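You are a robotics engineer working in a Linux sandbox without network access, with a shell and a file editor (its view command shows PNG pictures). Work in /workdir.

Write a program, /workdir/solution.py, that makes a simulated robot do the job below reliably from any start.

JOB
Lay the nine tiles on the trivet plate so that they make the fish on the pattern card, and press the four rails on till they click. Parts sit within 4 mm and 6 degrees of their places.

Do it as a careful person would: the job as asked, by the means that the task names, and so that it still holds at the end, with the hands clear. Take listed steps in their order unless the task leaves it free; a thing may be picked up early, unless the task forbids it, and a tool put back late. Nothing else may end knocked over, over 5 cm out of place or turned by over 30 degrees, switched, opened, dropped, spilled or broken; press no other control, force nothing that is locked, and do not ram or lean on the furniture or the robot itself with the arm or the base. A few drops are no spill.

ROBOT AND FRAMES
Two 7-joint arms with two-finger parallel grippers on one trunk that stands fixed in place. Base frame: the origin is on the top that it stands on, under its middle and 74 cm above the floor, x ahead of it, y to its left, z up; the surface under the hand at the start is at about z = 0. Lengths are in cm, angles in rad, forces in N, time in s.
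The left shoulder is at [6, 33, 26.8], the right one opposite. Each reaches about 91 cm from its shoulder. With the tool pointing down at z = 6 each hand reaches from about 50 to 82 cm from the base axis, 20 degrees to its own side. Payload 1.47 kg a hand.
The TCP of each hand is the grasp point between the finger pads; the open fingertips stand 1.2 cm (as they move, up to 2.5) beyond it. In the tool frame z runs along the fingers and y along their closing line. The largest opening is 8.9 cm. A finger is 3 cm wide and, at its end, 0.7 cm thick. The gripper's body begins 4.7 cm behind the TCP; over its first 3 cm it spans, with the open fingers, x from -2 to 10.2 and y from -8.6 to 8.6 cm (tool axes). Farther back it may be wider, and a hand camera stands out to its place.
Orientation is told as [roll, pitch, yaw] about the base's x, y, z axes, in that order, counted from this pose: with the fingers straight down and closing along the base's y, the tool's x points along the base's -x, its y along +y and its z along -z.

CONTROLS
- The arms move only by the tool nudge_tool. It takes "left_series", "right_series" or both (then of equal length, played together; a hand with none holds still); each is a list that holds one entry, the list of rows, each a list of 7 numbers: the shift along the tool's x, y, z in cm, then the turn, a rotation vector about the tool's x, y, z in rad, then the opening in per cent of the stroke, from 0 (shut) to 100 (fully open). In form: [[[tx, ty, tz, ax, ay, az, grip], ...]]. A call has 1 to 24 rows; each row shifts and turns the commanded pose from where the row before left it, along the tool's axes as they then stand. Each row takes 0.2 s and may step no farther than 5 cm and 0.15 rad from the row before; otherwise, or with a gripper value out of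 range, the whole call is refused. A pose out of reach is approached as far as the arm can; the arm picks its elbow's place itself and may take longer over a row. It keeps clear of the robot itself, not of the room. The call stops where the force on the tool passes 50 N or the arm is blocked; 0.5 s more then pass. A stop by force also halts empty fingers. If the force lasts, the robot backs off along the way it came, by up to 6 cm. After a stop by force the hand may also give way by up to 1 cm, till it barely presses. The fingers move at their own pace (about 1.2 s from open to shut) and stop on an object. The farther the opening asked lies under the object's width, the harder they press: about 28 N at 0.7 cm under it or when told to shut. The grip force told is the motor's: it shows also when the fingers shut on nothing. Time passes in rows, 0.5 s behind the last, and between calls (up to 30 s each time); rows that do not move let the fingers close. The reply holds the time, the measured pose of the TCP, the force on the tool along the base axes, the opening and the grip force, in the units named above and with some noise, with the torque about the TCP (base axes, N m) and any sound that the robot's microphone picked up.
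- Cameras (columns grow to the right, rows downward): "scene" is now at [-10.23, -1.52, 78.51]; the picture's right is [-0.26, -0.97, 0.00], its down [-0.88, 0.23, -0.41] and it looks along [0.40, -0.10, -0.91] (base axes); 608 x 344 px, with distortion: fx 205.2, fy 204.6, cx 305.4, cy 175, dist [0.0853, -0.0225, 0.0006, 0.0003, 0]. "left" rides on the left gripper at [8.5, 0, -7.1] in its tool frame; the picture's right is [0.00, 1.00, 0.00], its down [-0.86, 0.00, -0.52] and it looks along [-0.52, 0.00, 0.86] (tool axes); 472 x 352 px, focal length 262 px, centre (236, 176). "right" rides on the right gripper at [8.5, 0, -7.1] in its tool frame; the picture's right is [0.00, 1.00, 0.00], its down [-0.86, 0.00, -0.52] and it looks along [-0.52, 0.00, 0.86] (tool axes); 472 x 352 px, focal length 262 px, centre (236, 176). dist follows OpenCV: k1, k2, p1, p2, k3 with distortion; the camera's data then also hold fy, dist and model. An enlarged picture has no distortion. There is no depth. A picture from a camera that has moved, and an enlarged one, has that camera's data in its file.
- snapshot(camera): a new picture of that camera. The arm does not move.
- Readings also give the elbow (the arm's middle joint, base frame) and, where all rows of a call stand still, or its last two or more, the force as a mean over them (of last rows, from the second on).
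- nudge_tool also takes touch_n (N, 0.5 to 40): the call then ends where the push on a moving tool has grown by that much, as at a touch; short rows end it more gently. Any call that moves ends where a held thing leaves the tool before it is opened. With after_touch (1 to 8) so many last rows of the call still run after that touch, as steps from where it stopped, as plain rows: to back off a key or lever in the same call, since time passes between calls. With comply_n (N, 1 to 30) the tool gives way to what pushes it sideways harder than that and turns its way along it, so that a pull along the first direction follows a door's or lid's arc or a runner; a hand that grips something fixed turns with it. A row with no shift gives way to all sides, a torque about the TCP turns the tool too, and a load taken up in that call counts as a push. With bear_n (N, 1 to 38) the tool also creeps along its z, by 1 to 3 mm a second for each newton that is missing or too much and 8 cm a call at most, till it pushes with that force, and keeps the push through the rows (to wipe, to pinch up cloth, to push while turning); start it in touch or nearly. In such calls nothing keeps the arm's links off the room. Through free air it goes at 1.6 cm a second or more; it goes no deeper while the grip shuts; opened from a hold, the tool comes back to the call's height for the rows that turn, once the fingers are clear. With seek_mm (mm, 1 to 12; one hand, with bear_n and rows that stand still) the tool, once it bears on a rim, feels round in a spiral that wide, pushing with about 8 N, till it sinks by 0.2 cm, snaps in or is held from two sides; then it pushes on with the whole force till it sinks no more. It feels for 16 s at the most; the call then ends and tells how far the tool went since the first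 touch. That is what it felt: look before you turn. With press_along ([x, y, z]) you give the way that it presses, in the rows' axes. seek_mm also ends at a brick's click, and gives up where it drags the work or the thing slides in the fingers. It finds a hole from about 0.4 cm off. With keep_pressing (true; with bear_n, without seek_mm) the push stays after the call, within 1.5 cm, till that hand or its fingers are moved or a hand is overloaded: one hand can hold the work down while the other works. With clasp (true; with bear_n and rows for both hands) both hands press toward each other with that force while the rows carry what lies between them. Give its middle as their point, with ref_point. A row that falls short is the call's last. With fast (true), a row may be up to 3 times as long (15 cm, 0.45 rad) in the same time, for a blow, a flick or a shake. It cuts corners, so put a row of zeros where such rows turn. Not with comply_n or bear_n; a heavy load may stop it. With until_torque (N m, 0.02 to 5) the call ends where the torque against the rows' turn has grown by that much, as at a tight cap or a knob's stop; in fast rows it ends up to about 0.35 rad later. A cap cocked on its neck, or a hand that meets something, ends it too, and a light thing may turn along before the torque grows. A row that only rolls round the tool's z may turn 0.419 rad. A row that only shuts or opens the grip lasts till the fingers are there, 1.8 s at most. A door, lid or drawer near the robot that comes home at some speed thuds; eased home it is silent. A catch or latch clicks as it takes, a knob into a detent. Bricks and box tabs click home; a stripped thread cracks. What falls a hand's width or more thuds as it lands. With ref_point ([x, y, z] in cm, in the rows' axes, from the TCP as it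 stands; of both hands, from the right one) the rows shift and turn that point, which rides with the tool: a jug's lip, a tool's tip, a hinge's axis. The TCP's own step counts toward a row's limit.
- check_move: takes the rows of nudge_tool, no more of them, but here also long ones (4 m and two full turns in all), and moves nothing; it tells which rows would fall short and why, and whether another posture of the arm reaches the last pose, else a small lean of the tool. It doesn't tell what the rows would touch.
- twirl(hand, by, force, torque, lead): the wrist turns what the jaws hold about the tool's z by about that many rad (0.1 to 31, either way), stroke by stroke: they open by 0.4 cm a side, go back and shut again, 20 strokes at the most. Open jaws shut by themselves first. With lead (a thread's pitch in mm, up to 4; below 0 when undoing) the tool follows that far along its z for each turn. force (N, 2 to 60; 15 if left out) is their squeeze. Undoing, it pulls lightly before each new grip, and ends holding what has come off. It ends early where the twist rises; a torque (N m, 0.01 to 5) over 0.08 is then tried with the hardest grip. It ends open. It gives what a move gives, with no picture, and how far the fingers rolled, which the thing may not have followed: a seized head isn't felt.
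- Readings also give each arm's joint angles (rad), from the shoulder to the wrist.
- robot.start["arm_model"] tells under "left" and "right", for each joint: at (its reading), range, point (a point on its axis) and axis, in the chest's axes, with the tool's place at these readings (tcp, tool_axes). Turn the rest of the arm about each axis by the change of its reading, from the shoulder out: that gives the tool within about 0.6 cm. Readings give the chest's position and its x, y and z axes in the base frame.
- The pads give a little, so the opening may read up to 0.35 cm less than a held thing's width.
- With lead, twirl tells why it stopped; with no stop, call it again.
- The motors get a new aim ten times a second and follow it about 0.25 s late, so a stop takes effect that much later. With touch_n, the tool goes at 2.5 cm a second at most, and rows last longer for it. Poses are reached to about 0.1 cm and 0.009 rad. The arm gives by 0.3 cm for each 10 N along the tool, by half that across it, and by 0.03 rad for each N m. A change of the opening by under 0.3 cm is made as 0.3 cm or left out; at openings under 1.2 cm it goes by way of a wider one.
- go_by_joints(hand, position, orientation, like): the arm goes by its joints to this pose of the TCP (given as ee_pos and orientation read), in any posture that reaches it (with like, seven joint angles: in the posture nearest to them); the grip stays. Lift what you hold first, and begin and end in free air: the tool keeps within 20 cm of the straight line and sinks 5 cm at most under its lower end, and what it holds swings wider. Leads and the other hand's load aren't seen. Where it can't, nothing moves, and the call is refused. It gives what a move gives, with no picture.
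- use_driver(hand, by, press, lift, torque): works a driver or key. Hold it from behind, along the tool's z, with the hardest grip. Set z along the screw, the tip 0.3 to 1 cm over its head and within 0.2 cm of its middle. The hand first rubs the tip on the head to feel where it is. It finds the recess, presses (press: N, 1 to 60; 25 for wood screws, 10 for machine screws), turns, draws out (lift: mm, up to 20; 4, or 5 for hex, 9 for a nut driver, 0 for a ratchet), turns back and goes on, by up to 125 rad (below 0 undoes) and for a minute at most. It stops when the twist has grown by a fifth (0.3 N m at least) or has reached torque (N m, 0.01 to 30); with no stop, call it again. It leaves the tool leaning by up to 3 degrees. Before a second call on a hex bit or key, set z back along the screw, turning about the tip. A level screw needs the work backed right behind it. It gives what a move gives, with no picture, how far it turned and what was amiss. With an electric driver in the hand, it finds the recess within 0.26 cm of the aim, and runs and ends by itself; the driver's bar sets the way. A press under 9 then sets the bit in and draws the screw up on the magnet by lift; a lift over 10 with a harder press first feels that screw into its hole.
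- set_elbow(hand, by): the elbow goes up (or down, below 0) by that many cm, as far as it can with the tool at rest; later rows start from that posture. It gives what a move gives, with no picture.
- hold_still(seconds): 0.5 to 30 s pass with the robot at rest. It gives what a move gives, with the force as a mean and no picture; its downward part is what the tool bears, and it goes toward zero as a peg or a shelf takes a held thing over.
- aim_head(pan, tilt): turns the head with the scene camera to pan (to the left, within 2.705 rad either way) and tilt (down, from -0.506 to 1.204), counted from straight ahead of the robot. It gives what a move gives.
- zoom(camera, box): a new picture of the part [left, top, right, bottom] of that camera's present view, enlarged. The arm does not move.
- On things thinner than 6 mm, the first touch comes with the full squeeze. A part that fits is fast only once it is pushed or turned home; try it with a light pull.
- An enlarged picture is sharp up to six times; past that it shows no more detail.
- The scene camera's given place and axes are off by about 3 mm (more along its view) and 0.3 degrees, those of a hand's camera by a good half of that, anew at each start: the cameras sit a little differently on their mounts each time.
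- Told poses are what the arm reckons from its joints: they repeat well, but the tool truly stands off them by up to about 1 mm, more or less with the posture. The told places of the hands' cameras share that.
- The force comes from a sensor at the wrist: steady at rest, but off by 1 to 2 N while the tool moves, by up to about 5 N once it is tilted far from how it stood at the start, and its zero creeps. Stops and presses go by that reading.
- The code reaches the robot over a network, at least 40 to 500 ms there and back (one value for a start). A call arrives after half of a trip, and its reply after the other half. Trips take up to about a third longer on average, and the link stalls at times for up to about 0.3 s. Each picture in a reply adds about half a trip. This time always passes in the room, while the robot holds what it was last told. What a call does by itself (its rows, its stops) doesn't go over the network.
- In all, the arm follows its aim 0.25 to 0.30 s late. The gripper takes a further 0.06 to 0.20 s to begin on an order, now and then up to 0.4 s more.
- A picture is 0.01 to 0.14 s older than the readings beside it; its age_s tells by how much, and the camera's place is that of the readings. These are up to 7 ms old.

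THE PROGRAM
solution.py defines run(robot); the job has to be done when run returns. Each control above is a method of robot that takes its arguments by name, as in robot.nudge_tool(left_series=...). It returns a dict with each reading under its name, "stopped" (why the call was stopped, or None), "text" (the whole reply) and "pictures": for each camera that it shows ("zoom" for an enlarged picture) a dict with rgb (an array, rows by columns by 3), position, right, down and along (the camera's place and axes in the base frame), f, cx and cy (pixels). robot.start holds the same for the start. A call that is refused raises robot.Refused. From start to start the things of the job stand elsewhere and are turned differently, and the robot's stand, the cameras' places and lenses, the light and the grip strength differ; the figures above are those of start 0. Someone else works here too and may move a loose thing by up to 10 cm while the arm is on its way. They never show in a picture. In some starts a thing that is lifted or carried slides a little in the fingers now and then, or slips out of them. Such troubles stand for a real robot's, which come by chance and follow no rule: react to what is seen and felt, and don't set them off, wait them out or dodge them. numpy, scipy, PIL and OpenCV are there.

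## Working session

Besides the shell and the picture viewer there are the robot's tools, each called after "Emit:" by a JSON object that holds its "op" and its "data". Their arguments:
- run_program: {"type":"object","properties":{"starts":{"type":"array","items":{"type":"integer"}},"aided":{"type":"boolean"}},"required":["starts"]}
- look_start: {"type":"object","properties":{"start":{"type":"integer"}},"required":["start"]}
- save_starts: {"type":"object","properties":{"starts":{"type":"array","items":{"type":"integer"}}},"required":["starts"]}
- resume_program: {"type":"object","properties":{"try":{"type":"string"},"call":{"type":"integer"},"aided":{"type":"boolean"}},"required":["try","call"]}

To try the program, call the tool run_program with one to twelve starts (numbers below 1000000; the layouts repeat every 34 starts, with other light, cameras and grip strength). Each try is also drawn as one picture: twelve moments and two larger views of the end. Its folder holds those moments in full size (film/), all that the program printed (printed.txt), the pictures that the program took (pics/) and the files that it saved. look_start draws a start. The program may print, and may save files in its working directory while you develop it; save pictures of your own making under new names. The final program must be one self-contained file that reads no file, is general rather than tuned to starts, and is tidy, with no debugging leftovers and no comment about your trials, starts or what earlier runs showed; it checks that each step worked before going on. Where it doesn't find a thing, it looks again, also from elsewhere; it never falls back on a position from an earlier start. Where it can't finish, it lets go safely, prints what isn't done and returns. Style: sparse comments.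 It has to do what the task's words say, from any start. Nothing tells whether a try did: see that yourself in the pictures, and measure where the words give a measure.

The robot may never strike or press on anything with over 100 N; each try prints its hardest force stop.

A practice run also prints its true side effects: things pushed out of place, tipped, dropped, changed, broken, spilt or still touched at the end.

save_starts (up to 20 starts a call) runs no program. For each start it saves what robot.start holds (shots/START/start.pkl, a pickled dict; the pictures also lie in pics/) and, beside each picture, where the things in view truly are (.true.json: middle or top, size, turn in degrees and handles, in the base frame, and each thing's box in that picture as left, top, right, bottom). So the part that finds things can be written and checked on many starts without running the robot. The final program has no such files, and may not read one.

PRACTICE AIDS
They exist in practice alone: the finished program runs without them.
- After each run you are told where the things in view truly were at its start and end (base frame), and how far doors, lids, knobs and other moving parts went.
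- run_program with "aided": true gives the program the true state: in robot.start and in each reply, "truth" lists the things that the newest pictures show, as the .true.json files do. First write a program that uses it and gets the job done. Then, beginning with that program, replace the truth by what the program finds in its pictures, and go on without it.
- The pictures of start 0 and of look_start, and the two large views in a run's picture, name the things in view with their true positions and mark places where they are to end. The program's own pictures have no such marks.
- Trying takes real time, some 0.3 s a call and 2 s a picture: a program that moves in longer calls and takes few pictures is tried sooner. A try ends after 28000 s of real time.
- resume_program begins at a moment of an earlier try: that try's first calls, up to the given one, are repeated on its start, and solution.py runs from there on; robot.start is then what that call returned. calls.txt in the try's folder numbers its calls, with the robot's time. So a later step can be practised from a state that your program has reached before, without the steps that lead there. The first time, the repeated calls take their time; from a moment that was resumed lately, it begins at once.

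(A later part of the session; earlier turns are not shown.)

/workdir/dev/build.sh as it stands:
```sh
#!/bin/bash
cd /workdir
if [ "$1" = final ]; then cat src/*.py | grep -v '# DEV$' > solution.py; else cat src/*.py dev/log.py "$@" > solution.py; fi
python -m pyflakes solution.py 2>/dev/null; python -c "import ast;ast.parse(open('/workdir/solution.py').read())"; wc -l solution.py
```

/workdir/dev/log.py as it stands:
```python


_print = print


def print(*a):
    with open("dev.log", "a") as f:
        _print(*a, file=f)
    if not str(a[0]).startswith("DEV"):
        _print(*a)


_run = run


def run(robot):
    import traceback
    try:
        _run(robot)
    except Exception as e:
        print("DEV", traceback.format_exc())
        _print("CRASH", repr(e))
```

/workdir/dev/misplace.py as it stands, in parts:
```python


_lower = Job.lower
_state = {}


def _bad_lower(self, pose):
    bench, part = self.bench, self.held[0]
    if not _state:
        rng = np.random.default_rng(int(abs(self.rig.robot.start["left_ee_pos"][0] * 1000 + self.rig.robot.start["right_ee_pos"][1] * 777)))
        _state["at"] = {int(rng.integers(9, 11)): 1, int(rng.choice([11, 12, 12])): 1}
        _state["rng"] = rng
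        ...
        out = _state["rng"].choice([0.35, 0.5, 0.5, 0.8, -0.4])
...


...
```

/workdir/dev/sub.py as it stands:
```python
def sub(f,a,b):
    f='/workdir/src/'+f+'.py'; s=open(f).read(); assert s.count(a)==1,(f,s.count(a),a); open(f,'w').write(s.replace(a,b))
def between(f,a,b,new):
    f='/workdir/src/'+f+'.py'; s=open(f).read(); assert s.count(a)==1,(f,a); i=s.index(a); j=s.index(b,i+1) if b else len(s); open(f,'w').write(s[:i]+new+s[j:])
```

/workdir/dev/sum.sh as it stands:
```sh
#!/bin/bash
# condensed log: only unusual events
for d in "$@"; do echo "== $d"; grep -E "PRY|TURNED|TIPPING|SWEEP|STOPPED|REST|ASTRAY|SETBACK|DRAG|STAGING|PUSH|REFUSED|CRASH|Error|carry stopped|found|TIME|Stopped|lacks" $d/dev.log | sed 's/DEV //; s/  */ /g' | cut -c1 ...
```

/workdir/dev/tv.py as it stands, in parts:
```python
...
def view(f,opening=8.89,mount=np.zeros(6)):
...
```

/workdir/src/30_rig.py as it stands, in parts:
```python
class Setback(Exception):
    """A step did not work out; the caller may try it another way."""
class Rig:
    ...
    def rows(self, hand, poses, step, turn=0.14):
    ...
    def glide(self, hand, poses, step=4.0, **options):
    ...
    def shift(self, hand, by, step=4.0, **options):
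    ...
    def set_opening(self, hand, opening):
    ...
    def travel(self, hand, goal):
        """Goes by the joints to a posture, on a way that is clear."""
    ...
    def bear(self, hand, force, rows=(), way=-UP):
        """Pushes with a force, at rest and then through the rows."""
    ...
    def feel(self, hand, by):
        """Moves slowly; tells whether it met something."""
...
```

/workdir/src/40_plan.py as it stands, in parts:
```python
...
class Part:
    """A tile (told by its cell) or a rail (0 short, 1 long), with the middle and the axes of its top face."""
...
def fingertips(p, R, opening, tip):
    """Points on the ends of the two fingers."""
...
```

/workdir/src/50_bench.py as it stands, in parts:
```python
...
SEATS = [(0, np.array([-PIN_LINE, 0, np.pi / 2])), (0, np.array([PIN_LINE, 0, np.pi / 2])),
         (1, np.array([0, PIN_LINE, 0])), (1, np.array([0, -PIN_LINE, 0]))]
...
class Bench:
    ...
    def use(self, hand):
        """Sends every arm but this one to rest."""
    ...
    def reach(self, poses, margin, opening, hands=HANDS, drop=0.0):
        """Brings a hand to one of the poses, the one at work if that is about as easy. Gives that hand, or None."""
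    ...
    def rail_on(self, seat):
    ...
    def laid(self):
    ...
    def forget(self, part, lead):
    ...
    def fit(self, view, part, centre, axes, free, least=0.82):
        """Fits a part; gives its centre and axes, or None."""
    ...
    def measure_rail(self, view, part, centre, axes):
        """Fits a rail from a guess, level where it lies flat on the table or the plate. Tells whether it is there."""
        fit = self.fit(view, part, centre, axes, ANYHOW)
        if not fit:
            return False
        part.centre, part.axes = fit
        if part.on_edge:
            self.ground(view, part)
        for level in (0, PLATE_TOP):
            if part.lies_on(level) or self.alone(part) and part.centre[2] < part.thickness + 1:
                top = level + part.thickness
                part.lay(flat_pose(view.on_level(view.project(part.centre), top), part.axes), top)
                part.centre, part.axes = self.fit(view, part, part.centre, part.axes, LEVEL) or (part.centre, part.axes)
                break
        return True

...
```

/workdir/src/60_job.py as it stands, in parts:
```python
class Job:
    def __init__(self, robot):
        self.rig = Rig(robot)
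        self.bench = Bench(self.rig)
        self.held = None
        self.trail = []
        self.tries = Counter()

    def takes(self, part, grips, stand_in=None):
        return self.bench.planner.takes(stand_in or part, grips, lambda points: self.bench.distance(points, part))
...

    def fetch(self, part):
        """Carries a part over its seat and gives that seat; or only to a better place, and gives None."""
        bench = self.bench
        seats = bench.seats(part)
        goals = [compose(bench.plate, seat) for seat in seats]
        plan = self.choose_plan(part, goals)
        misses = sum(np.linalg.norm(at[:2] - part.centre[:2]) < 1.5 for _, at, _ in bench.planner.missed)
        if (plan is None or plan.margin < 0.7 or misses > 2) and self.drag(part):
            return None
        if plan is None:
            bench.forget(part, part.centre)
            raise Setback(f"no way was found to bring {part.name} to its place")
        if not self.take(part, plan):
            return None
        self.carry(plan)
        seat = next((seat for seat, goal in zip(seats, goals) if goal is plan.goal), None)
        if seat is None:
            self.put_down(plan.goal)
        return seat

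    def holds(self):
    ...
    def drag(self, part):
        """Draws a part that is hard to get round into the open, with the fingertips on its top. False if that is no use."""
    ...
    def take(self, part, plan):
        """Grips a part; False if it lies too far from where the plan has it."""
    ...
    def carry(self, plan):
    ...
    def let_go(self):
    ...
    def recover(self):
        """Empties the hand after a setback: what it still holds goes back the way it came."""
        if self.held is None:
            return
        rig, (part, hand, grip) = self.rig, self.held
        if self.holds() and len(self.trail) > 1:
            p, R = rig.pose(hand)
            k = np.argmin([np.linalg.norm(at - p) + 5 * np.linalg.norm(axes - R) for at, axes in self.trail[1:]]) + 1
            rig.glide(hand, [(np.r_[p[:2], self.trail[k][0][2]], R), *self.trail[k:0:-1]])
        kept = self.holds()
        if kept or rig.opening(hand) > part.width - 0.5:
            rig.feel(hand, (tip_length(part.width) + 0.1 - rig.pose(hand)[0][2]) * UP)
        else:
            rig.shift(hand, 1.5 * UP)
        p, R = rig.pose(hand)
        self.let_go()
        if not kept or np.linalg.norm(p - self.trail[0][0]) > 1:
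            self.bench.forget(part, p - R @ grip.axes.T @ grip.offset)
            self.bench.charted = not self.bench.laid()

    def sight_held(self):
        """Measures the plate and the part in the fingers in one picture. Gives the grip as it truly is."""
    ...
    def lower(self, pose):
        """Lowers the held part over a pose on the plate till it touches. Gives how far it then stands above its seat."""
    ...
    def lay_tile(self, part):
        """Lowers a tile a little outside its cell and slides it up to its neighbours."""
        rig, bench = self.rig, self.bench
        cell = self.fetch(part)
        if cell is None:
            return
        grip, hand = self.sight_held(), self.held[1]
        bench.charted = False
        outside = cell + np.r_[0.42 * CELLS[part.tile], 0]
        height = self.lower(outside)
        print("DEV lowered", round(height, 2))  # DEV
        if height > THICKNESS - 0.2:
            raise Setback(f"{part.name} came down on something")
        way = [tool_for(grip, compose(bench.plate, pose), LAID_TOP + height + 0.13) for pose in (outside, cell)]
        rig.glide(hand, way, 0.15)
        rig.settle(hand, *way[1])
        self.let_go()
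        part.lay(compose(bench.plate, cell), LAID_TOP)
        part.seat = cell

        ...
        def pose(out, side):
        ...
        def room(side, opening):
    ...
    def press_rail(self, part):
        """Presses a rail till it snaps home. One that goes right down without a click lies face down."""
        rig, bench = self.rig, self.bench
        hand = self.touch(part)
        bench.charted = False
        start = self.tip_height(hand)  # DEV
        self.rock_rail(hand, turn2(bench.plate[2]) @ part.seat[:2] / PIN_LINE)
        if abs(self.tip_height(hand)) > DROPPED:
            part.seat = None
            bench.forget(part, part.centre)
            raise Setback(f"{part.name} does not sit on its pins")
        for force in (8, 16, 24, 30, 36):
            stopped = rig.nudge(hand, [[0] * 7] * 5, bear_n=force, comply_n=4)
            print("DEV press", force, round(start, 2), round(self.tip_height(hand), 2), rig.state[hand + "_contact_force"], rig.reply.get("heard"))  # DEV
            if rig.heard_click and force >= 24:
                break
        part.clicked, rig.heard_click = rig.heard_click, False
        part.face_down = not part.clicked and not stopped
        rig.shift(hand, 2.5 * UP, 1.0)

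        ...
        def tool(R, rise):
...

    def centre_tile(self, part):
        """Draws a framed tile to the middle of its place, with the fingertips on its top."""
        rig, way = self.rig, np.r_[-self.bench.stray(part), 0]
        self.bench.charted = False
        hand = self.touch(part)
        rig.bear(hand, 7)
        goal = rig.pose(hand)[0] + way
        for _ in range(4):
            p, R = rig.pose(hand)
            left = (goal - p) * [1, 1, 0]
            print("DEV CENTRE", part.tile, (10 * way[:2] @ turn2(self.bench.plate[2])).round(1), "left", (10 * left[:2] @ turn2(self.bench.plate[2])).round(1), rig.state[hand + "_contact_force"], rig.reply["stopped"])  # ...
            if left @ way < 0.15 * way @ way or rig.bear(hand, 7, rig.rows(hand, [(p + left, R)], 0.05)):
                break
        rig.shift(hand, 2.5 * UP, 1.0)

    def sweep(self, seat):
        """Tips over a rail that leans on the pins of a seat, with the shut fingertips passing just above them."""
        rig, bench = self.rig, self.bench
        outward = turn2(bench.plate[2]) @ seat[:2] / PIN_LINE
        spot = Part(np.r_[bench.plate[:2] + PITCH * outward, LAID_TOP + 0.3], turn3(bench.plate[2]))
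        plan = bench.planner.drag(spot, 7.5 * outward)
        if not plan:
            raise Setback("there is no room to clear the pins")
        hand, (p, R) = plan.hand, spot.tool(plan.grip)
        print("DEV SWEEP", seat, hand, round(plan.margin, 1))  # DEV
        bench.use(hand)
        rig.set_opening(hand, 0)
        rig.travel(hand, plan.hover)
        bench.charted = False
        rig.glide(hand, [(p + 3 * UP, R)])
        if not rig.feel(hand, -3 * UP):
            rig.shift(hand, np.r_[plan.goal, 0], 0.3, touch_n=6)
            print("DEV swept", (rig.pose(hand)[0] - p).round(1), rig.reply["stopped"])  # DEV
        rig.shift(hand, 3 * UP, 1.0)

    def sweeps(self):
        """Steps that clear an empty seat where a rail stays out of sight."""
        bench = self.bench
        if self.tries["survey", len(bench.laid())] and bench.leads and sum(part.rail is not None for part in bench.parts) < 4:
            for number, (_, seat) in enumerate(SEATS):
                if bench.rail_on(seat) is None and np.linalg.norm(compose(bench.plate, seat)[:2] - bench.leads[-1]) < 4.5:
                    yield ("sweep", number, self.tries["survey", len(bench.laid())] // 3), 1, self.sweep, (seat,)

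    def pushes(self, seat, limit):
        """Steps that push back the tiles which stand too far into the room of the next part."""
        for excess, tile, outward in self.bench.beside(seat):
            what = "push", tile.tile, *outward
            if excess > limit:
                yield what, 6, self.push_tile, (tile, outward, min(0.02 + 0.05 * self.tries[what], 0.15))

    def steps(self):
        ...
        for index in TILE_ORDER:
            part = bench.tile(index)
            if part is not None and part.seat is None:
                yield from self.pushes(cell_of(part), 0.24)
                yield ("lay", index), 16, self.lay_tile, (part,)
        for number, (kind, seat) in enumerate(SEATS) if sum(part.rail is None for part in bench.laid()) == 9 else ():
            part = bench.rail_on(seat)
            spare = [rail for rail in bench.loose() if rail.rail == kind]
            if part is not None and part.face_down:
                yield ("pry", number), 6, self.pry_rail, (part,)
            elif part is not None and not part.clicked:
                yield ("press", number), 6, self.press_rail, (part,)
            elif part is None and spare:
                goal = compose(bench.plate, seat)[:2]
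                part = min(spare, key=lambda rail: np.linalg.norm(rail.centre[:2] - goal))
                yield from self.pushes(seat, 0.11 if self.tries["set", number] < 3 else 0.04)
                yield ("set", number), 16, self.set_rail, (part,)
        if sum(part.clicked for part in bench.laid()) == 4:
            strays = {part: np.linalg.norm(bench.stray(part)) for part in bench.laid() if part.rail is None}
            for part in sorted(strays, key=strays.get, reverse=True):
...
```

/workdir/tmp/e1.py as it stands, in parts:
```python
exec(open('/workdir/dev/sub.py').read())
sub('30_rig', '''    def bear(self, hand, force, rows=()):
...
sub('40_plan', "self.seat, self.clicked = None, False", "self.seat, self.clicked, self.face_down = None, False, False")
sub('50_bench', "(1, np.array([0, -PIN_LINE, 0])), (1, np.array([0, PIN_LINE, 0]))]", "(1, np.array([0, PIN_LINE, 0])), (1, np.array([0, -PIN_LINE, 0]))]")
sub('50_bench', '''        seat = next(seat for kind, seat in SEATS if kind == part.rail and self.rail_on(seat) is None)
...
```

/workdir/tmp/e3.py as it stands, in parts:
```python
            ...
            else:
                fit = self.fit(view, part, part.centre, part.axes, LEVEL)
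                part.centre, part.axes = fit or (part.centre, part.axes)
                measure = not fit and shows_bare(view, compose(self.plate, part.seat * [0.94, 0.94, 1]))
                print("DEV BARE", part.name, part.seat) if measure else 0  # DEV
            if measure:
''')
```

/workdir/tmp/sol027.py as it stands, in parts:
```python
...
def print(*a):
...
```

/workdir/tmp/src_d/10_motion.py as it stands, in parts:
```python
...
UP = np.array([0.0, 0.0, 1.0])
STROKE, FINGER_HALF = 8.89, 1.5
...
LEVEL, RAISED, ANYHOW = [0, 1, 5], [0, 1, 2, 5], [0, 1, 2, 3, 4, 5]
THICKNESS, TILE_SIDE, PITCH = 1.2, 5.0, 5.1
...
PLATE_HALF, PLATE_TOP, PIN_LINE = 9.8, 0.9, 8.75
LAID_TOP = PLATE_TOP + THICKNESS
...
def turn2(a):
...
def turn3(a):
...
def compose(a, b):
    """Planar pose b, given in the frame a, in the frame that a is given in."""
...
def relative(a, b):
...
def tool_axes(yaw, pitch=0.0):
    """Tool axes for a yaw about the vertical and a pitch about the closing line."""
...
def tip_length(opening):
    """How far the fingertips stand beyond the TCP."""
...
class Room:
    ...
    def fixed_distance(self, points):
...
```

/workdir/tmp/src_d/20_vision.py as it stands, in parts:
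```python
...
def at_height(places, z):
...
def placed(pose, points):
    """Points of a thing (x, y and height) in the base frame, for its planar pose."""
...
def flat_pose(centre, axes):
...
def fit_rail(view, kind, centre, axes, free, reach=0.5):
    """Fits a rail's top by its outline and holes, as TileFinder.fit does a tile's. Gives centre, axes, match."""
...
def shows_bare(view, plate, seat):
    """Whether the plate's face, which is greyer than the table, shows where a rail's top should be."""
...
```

```bash
cd /workdir
cat > tmp/t30.py <<'EOF'
exec(open('dev/tv.py').read())
import re
for s in (77,84,118,119,116,46):
    d=f'runs/049_start{s}'
    log=open(d+'/dev.log').read().split('\n')
    pics=sorted([f for f in glob.glob(d+'/pics/*.png') if '/000_' not in f],key=lambda f:int(f.split('/')[-1].split('_')[0]))
    calls=[l.split() for l in open(d+'/calls.txt')]
    mounts={l.split()[2]:(np.fromstring(re.findall(r'\[(.*?)\]',l)[0],sep=' '),np.fromstring(re.findall(r'\[(.*?)\]',l)[1],sep=' ')) for l in log if l.startswith('DEV mount')}
    shots=[k for k,c in enumerate(calls) if c[3] in('snapshot','zoom')]
    for f,k in zip(pics,shots):
        hand=f.split('_')[-1][:-4]
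        if hand not in mounts or float(calls[k][1])<480: continue
        # a pry is 4 s + 1.3 + 1.3 + 2.3 nudges before the chart view
        prev=[c[3] for c in calls[max(0,k-14):k]]
        v=view(f,8.89,mounts[hand][0])
        plate=mounts[hand][1]
        if abs(v.tool[0][2]-17)>0.5 and abs(v.tool[0][2]-23)>0.5: continue
        out=[]
        for kind,seat in SEATS[:2]:
            q=compose(plate,seat)
            c,R,m=fit_rail(v,0,np.r_[q[:2],LAID_TOP],turn3(q[2]),LEVEL)
            off=relative(plate,flat_pose(c,R))-seat
            out.append((m,off))
        odd=[(round(m,2),(o*[1,1,57]).round(1)) for m,o in out if 0.2<m<0.8 or m>0.2 and abs(o[2])>0.02]
        if odd: print(s,f.split('/')[-1],calls[k][1],odd)
EOF
python tmp/t30.py
```

```text
77 379_right.png 588.9 [(np.float64(0.72), array([-0.1, -0. , -0.1]))]
77 394_right.png 612.2 [(np.float64(0.72), array([-0.1, -0.1, -0. ]))]
77 405_right.png 632.4 [(np.float64(0.56), array([0.6, 0.1, 4.8])), (np.float64(0.38), array([-0.3, -0.1, -1.5]))]
77 461_right.png 728.5 [(np.float64(0.75), array([-0. , -0.1, -0.1]))]
77 474_right.png 747.9 [(np.float64(0.75), array([-0. , -0.1, -0.1]))]
77 528_right.png 834.6 [(np.float64(0.75), array([-0. , -0.1, -0.2])), (np.float64(0.69), array([ 0.2, -0.1,  0. ]))]
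77 540_right.png 854.5 [(np.float64(0.78), array([ 0. , -0.1, -0.1])), (np.float64(0.69), array([ 0.2, -0.1,  0.2]))]
77 553_right.png 875.9 [(np.float64(0.78), array([-0. , -0. , -0.4]))]
77 564_right.png 893.9 [(np.float64(0.66), array([ 0.1, -0.1,  0.3]))]
77 575_right.png 910.3 [(np.float64(0.69), array([ 0.2, -0. ,  0.2]))]
77 617_right.png 981.2 [(np.float64(0.78), array([-0. , -0.1, -0. ])), (np.float64(0.62), array([ 0.2, -0.1,  0.3]))]
77 628_right.png 999.5 [(np.float64(0.78), array([ 0., -0., -0.])), (np.float64(0.69), array([ 0.2, -0. ,  0.2]))]
77 639_right.png 1016.5 [(np.float64(0.75), array([ 0. , -0. , -0.1])), (np.float64(0.69), array([ 0.2, -0.1,  0.1]))]
77 674_left.png 1075.7 [(np.float64(0.78), array([-0. , -0. , -0.2]))]
77 748_left.png 1209.6 [(np.float64(0.72), array([ 0. , -0.1, -0. ])), (np.float64(0.66), array([ 0.2, -0.1,  0.2]))]
84 302_left.png 512.0 [(np.float64(0.34), array([-0.2,  0. ,  0.3]))]
84 320_left.png 544.2 [(np.float64(0.72), array([-0.1, -0.1, -0.1]))]
84 333_left.png 566.8 [(np.float64(0.66), array([-0.1, -0.1, -0.1]))]
84 345_left.png 587.0 [(np.float64(0.66), array([-0.1, -0.1, -0. ]))]
84 360_left.png 615.7 [(np.float64(0.69), array([-0.1, -0.1,  0.2]))]
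84 376_left.png 644.3 [(np.float64(0.69), array([-0. , -0.1,  0.2]))]
84 405_left.png 701.7 [(np.float64(0.75), array([-0.1, -0.1,  0.1])), (np.float64(0.59), array([ 0.1, -0.1,  0.6]))]
84 420_left.png 728.5 [(np.float64(0.69), array([-0.1, -0.1,  0. ])), (np.float64(0.66), array([ 0.1, -0.1,  0.4]))]
84 438_right.png 767.5 [(np.float64(0.69), array([-0.1, -0. ,  0.2])), (np.float64(0.75), array([ 0. , -0. ,  0.1]))]
84 449_right.png 790.4 [(np.float64(0.75), array([-0.1, -0.1,  0.9])), (np.float64(0.38), array([-0.3, -0.1,  3. ]))]
84 479_right.png 859.6 [(np.float64(0.66), array([-0.1, -0.1,  0.3])), (np.float64(0.59), array([ 0.1, -0.1,  0.5]))]
84 493_right.png 888.2 [(np.float64(0.66), array([-0.1, -0.1,  0.4])), (np.float64(0.62), array([ 0.1, -0.1,  0.4]))]
84 505_right.png 912.2 [(np.float64(0.75), array([-0.1, -0. ,  0.9])), (np.float64(0.78), array([-0.1, -0.1,  0.1]))]
84 516_right.png 935.1 [(np.float64(0.72), array([-0.2, -0. ,  0.8])), (np.float64(0.38), array([-0.3, -0.1,  3.2]))]
84 579_right.png 1064.0 [(np.float64(0.59), array([-0.2, -0.1,  0.2])), (np.float64(0.56), array([ 0. , -0.1,  0.6]))]
84 593_right.png 1092.7 [(np.float64(0.62), array([-0.1, -0.1,  0.4])), (np.float64(0.59), array([ 0. , -0.1,  0.5]))]
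84 605_right.png 1116.3 [(np.float64(0.72), array([-0.2, -0. ,  1. ])), (np.float64(0.78), array([-0.1, -0.1,  0.2]))]
84 616_right.png 1139.6 [(np.float64(0.69), array([-0.2, -0. ,  0.8])), (np.float64(0.59), array([-0.3,  0.1, -2.4]))]
84 723_left.png 1356.2 [(np.float64(0.59), array([-0.2, -0. ,  0.6])), (np.float64(0.69), array([-0. , -0.1,  0.2]))]
84 765_left.png 1434.4 [(np.float64(0.78), array([-0.1, -0. ,  0.3]))]
84 777_left.png 1455.1 [(np.float64(0.66), array([-0.2, -0.1,  0.5])), (np.float64(0.66), array([-0. , -0.1,  0.2]))]
84 788_left.png 1476.0 [(np.float64(0.62), array([-0.1, -0.1,  0.5])), (np.float64(0.62), array([ 0. , -0.1,  0.3]))]
84 806_right.png 1514.2 [(np.float64(0.78), array([-0.2, -0. ,  0.3]))]
84 839_right.png 1576.9 [(np.float64(0.78), array([-0.1,  0. ,  0.3]))]
84 854_right.png 1605.4 [(np.float64(0.78), array([-0.2, -0. ,  0.3]))]
84 880_right.png 1660.4 [(np.float64(0.69), array([-0.2, -0.1,  0.4])), (np.float64(0.56), array([-0. , -0.1,  0.1]))]
84 931_right.png 1773.1 [(np.float64(0.66), array([-0.2, -0. ,  0.4])), (np.float64(0.59), array([-0. , -0.1,  0.2]))]
84 945_right.png 1802.5 [(np.float64(0.78), array([-0.2, -0. ,  0.3]))]
84 1027_right.png 1968.1 [(np.float64(0.62), array([-0.2, -0.1,  0.4])), (np.float64(0.62), array([-0. , -0.1,  0.2]))]
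84 1041_right.png 1996.8 [(np.float64(0.78), array([-0.1, -0. ,  0.3]))]
118 377_left.png 556.3 [(np.float64(0.62), array([-0.1, -0.1,  0. ]))]
118 392_left.png 578.9 [(np.float64(0.62), array([-0.1, -0.1, -0. ]))]
118 427_left.png 639.2 [(np.float64(0.22), array([ 0.1, -0.1,  2. ]))]
118 438_left.png 659.0 [(np.float64(0.75), array([ 0.2, -0. ,  0.2])), (np.float64(0.28), array([ 0.1, -0.1,  1.8]))]
118 461_left.png 698.7 [(np.float64(0.47), array([ 0.4, -0.1, -2.3]))]
118 511_left.png 789.6 [(np.float64(0.69), array([ 0.2, -0.1, -0.3])), (np.float64(0.41), array([-0.2,  0.2, -0.5]))]
118 523_left.png 809.9 [(np.float64(0.66), array([ 0.2, -0. , -0.3])), (np.float64(0.41), array([-0.2,  0.2, -0.4]))]
118 536_left.png 827.9 [(np.float64(0.62), array([ 0.3, -0. , -0.6]))]
118 547_left.png 845.6 [(np.float64(0.72), array([ 0.2, -0.1, -0.4]))]
118 558_left.png 861.2 [(np.float64(0.75), array([ 0.2, -0.1, -0.6]))]
118 576_left.png 890.0 [(np.float64(0.69), array([ 0.2, -0.1, -0.2])), (np.float64(0.5), array([ 0.1, -0.1, -3.2]))]
118 588_left.png 909.6 [(np.float64(0.62), array([ 0.2, -0.1, -0.2])), (np.float64(0.59), array([ 0.3, -0.1,  0.6]))]
118 606_left.png 938.5 [(np.float64(0.72), array([ 0.3, -0.1,  0. ]))]
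118 640_right.png 994.0 [(np.float64(0.78), array([ 0.2, -0. ,  0. ]))]
118 657_right.png 1020.3 [(np.float64(0.75), array([ 0.3, -0. ,  0.1]))]
118 671_right.png 1043.9 [(np.float64(0.75), array([ 0.2, -0. ,  0.1]))]
118 682_right.png 1064.5 [(np.float64(0.66), array([0.1, 0.1, 3. ]))]
118 732_right.png 1156.9 [(np.float64(0.56), array([ 0.1, -0.1, -0.2])), (np.float64(0.53), array([ 0.4, -0.1,  0.6]))]
118 747_right.png 1179.6 [(np.float64(0.59), array([ 0.1, -0.1, -0.2])), (np.float64(0.5), array([ 0.4, -0.1,  0.6]))]
118 761_right.png 1205.2 [(np.float64(0.78), array([ 0.2, -0. ,  0. ]))]
118 782_right.png 1245.5 [(np.float64(0.56), array([ 0.1, -0.1, -0.2])), (np.float64(0.56), array([ 0.4, -0.1,  0.5]))]
118 802_right.png 1281.5 [(np.float64(0.78), array([ 0.2, -0. ,  0.1]))]
118 818_right.png 1307.8 [(np.float64(0.59), array([ 0.1, -0. , -0.3])), (np.float64(0.56), array([ 0.4, -0.1,  0.6]))]
118 822_right.png 1313.8 [(np.float64(0.78), array([0.3, 0. , 0.1]))]
118 836_right.png 1337.5 [(np.float64(0.78), array([ 0.2, -0. ,  0.1]))]
118 888_right.png 1434.3 [(np.float64(0.56), array([ 0. , -0. , -0.4])), (np.float64(0.53), array([ 0.4, -0. ,  0.6]))]
118 918_right.png 1490.9 [(np.float64(0.66), array([0.1, 0. , 2.8]))]
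118 970_right.png 1593.8 [(np.float64(0.78), array([ 0.2, -0. ,  0.1]))]
118 1008_right.png 1664.7 [(np.float64(0.59), array([ 0.1, -0.1, -0.3])), (np.float64(0.53), array([ 0.4, -0.1,  0.5]))]
119 490_left.png 884.2 [(np.float64(0.72), array([-0.1, -0. , -0.4]))]
119 518_right.png 938.1 [(np.float64(0.25), array([ 0. , -0.1,  3.6]))]
119 571_right.png 1046.6 [(np.float64(0.25), array([ 0. , -0.1,  3.5]))]
119 626_right.png 1162.2 [(np.float64(0.78), array([ 0.1, -0. , -0.1]))]
119 664_right.png 1230.1 [(np.float64(0.53), array([ 0.2, -0. ,  0. ]))]
119 678_right.png 1256.1 [(np.float64(0.53), array([ 0.2, -0. ,  0.3]))]
119 736_left.png 1379.5 [(np.float64(0.59), array([ 0., -0., -0.]))]
119 750_left.png 1406.9 [(np.float64(0.62), array([ 0.1, -0.1,  0.4]))]
119 800_left.png 1508.4 [(np.float64(0.5), array([-0.3, -0.1,  3. ]))]
119 851_left.png 1615.6 [(np.float64(0.72), array([-0. , -0.1,  0.3]))]
119 863_left.png 1637.4 [(np.float64(0.75), array([-0. , -0.1,  0.4]))]
119 874_left.png 1658.3 [(np.float64(0.72), array([-0. , -0.1,  0.4]))]
119 885_left.png 1676.8 [(np.float64(0.75), array([-0.1, -0.1,  0.4]))]
119 903_right.png 1711.3 [(np.float64(0.38), array([ 0. ,  0. , -0.1]))]
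119 915_right.png 1733.0 [(np.float64(0.41), array([-0. , -0. ,  0.3]))]
119 926_right.png 1752.7 [(np.float64(0.66), array([ 0. ,  0. , -0.1]))]
119 937_right.png 1770.9 [(np.float64(0.69), array([ 0. ,  0. , -0.1]))]
119 953_right.png 1801.7 [(np.float64(0.34), array([ 0. ,  0. , -0.3]))]
119 1007_right.png 1892.9 [(np.float64(0.34), array([-0. , -0.1,  0.7]))]
119 1018_right.png 1912.1 [(np.float64(0.66), array([ 0. ,  0. , -0.2]))]
119 1035_right.png 1945.7 [(np.float64(0.28), array([ 0. ,  0. , -0.1]))]
119 1047_right.png 1967.8 [(np.float64(0.44), array([-0. ,  0. , -0.6]))]
119 1061_right.png 1993.0 [(np.float64(0.31), array([ 0. ,  0. , -0.4]))]
116 349_left.png 512.9 [(np.float64(0.56), array([-0.1,  0. ,  0.4]))]
116 364_left.png 535.7 [(np.float64(0.62), array([-0.1,  0.1,  0.4]))]
116 376_left.png 555.9 [(np.float64(0.75), array([ 0.1,  0.1, -0.1]))]
116 388_left.png 575.6 [(np.float64(0.56), array([ 0.4, -0. , -3.9]))]
116 519_left.png 815.8 [(np.float64(0.66), array([-0. ,  0.1,  0.4])), (np.float64(0.66), array([ 0.2,  0.1, -0. ]))]
116 532_left.png 834.8 [(np.float64(0.62), array([-0.1,  0.1,  0.5])), (np.float64(0.66), array([ 0.1,  0.1, -0.1]))]
46 337_left.png 491.8 [(np.float64(0.69), array([-0.1,  0.1,  0.3]))]
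46 416_right.png 624.6 [(np.float64(0.69), array([-0.2,  0. ,  0.3])), (np.float64(0.66), array([0. , 0.1, 0.1]))]
46 430_right.png 648.4 [(np.float64(0.69), array([-0.1,  0.1,  0.2])), (np.float64(0.69), array([0. , 0.2, 0. ]))]
46 445_right.png 670.0 [(np.float64(0.75), array([-0.1,  0.1,  0.2])), (np.float64(0.62), array([ 0.1,  0.1, -0. ]))]
46 459_right.png 692.9 [(np.float64(0.69), array([-0.1,  0.1,  0.2])), (np.float64(0.62), array([0. , 0.1, 0.1]))]
46 501_left.png 761.9 [(np.float64(0.56), array([-0.3, -0.1,  2.8]))]
46 530_left.png 812.4 [(np.float64(0.78), array([-0.4, -0.1, -3.1]))]
46 680_right.png 1082.4 [(np.float64(0.69), array([-0.3,  0.1, -0.4]))]
46 728_left.png 1160.1 [(np.float64(0.72), array([-0.3,  0.1,  0.2])), (np.float64(0.5), array([-0.1,  0.3, -0.1]))]
46 788_right.png 1263.4 [(np.float64(0.22), array([ 0. , -0.3, -0. ]))]
46 799_right.png 1279.3 [(np.float64(0.31), array([-0. , -0.5, -0. ]))]
46 846_right.png 1344.9 [(np.float64(0.25), array([ 0. , -0.4, -0. ]))]
46 883_right.png 1394.9 [(np.float64(0.22), array([ 0. , -0.4,  0.2]))]
46 894_right.png 1411.2 [(np.float64(0.28), array([-0. , -0.6, -0.4]))]
```

```bash
cd /workdir && cat > tmp/e2.py <<'EOF'
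exec(open('/workdir/dev/sub.py').read())
sub('50_bench', '''                part.centre, part.axes = self.fit(view, part, part.centre, part.axes, LEVEL) or (part.centre, part.axes)
                measure = part.face_down or not part.clicked and shows_bare(view, self.plate, part.seat)
''', '''                fit = self.fit(view, part, part.centre, part.axes, LEVEL)
                part.centre, part.axes = fit or (part.centre, part.axes)
                askew = not fit or abs(np.sin(relative(self.plate, part.pose)[2] - part.seat[2])) > 0.028
                measure = askew if part.face_down else not part.clicked and shows_bare(view, self.plate, part.seat)
''')
sub('60_job', '''        self.trail = []
        self.tries = Counter()
''', '''        self.trail = []
        self.brought = None
        self.tries = Counter()
''')
sub('60_job', '''    def fetch(self, part):
        """Carries a part over its seat and gives that seat; or only to a better place, and gives None."""
        bench = self.bench
        seats = bench.seats(part)
''', '''    def note_roll(self, part):
        """Tells whether this is the rail last brought to a seat. If it now lies flat outside, it has rolled onto its other face."""
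        kind, seat, face_down = self.brought
        off = relative(self.bench.plate, part.pose) - seat
        same = kind == part.rail and np.linalg.norm(off[:2]) < 11.5 and abs(np.sin(off[2])) < 0.5
        if same:
            part.face_down = face_down != (off[:2] @ seat[:2] / PIN_LINE > 1.7 and not part.on_edge)
            print("DEV ROLL", face_down, "->", part.face_down, round(off[:2] @ seat[:2] / PIN_LINE, 1), "ON EDGE" * part.on_edge)  # DEV
        return same

    def fetch(self, part):
        """Carries a part over its seat and gives that seat; or only to a better place, and gives None."""
        bench = self.bench
        fallen = self.brought and self.note_roll(part)
        seats = bench.seats(part)
''')
sub('60_job', '''        if not self.take(part, plan):
            return None
        self.carry(plan)
''', '''        if not self.take(part, plan):
            return None
        if fallen:
            self.brought = None
        self.carry(plan)
''')
sub('60_job', '''        bench.charted = False
        if part.face_down:
            return self.turn_over(part, seat)
''', '''        bench.charted = False
        self.brought = part.rail, seat, part.face_down
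        if part.face_down:
            return self.turn_over(part, seat)
''')
between('60_job', "        part.clicked, rig.heard_click = rig.heard_click, False", "    def centre_tile(self, part):", '''        rig.bear(hand, 8)
        part.clicked, rig.heard_click = rig.heard_click, False
        part.face_down = not part.clicked and not stopped
        self.brought = (part.rail, part.seat, True) if part.face_down else None
        rig.shift(hand, 2.5 * UP, 1.0)

    def pry_rail(self, part):
        """Wipes a short rail up and off its pins with a corner of the shut fingers; a long one would jam on the way."""
        rig, bench = self.rig, self.bench
        outward = np.r_[turn2(bench.plate[2]) @ part.seat[:2] / PIN_LINE, 0]
        corner = np.r_[bench.plate[:2], PLATE_TOP - 0.1] + (PLATE_HALF + 0.5) * outward
        upright = tool_axes(np.arctan2(outward[1], outward[0]) + np.array([0, np.pi]))
        leaning = Rotation.from_rotvec(0.2 * np.cross(UP, outward)).as_matrix() @ upright

        def tool(R, rise):
            return corner + rise * UP - R @ (-FINGER_HALF * np.sign(R[:, 0] @ outward), 0, tip_length(0)), R

        hand = bench.reach([tool(R, 4.5) for R in leaning], 0.7, 0.0, drop=4.5)
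        if hand is None:
            raise Setback(f"there is no room to take {part.name} off again")
        R = rig.pose(hand)[1]
        bench.charted = False
        rig.glide(hand, [tool(R, 1.6)])
        if not rig.feel(hand, -1.6 * UP):
            force = 6 + np.clip(rig.state[hand + "_contact_force"] @ outward, -3, 3)
            rig.bear(hand, force, 5 * [[0] * 7], -outward)
            rig.bear(hand, force, rig.rows(hand, [(rig.pose(hand)[0] + 2.2 * UP, R)], 0.15), -outward)
        print("DEV PRY", part.seat, hand, ((rig.pose(hand)[0] - tool(R, 0)[0]) @ np.array([outward, UP]).T).round(2), rig.reply["stopped"])  # DEV
        rig.shift(hand, 0.5 * outward)
        rig.shift(hand, 3 * UP)

    def turn_over(self, part, seat):
        """Lets the held rail roll off the pins of a seat, onto its other face or half way there."""
        self.sight_held()
        self.lower(seat * [1.06, 1.06, 1])
        self.let_go()
        self.bench.forget(part, compose(self.bench.plate, 1.4 * seat))
        print("DEV TURNED")  # DEV

''')
sub('60_job', '''            if part is not None and part.face_down:
                yield ("pry", number), 6, self.pry_rail, (part,)
            elif part is not None and not part.clicked:
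''', '''            if part is not None and part.face_down and kind == 0:
                yield ("pry", number), 12, self.pry_rail, (part,)
            elif part is not None and not part.face_down and not part.clicked:
''')
between('60_job', "    def sweep(self, seat):", "    def pushes(self, seat, limit):", '''    def sweep(self, seat):
        """Wipes a rail that leans on the pins or the rim of the plate out onto the table, with the shut fingertips."""
        rig, bench = self.rig, self.bench
        outward = np.r_[turn2(bench.plate[2]) @ seat[:2] / PIN_LINE, 0]
        line = placed(compose(bench.plate, seat), at_height(np.linspace((-10, 0), (10, 0), 9), 1))
        lengths = np.arange(5, 12 if seat[1] > 0 else 8, 0.5)
        length = max((d for d in lengths if bench.room.fixed_distance(line + d * outward).min() > 0.5), default=4.5)
        spot = Part(np.r_[bench.plate[:2], LAID_TOP + 0.3] + PITCH * outward, turn3(bench.plate[2]))
        plan = bench.planner.drag(spot, length * outward[:2])
        if not plan:
            raise Setback("there is no room to clear the pins")
        hand, (p, R) = plan.hand, spot.tool(plan.grip)
        print("DEV SWEEP", seat, hand, round(plan.margin, 1), length)  # DEV
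        bench.use(hand)
        rig.set_opening(hand, 0)
        rig.travel(hand, plan.hover)
        bench.charted = False
        rig.glide(hand, [(p + 3 * UP, R)])
        if not rig.feel(hand, -3 * UP) and not rig.shift(hand, 4.4 * outward, 0.3, touch_n=6):
            rig.bear(hand, 4, rig.rows(hand, [(p + length * outward, R)], 0.35))
        print("DEV swept", ((rig.pose(hand)[0] - p) @ np.array([outward, UP]).T).round(1), rig.reply["stopped"])  # DEV
        rig.shift(hand, 4 * UP, 1.0)

    def sweeps(self):
        """Steps that clear an empty seat where a rail keeps getting lost."""
        bench = self.bench
        surveys = self.tries["survey", len(bench.laid())]
        if surveys and bench.leads and sum(part.rail is not None for part in bench.parts) < 4:
            for number, (_, seat) in enumerate(SEATS):
                if bench.rail_on(seat) is None and np.linalg.norm(compose(bench.plate, 1.2 * seat)[:2] - bench.leads[-1]) < 5.5:
                    yield ("sweep", number, surveys // 3), 1, self.sweep, (seat,)

''')
EOF
python tmp/e2.py && sed -i 's/PRY|TURNED/ROLL|swept|PRY|TURNED/' dev/sum.sh && grep -n "def compose" -A6 src/10_motion.py; grep -n "def relative" -A6 src/10_motion.py
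```

```text
63:def compose(a, b):
64-    """Planar pose b, given in the frame a, in the frame that a is given in."""
65-    return np.r_[a[:2] + turn2(a[2]) @ np.asarray(b[:2]), wrap(a[2] + b[2])]
66-
67-
68-def relative(a, b):
69-    return np.r_[turn2(-a[2]) @ (np.asarray(b[:2]) - a[:2]), wrap(b[2] - a[2])]
68:def relative(a, b):
69-    return np.r_[turn2(-a[2]) @ (np.asarray(b[:2]) - a[:2]), wrap(b[2] - a[2])]
70-
71-
72-def tool_axes(yaw, pitch=0.0):
73-    """Tool axes for a yaw about the vertical and a pitch about the closing line."""
74-    yaw, pitch = np.broadcast_arrays(yaw, pitch)
```

```bash
cd /workdir && python - <<'EOF'
exec(open('/workdir/dev/sub.py').read())
sub('60_job', '''        kept = self.holds()
        if kept or''', '''        kept = self.holds()
        self.brought = None if kept else self.brought
        if kept or''')
EOF
dev/build.sh dev/misplace.py
```

```text
2303 solution.py
```

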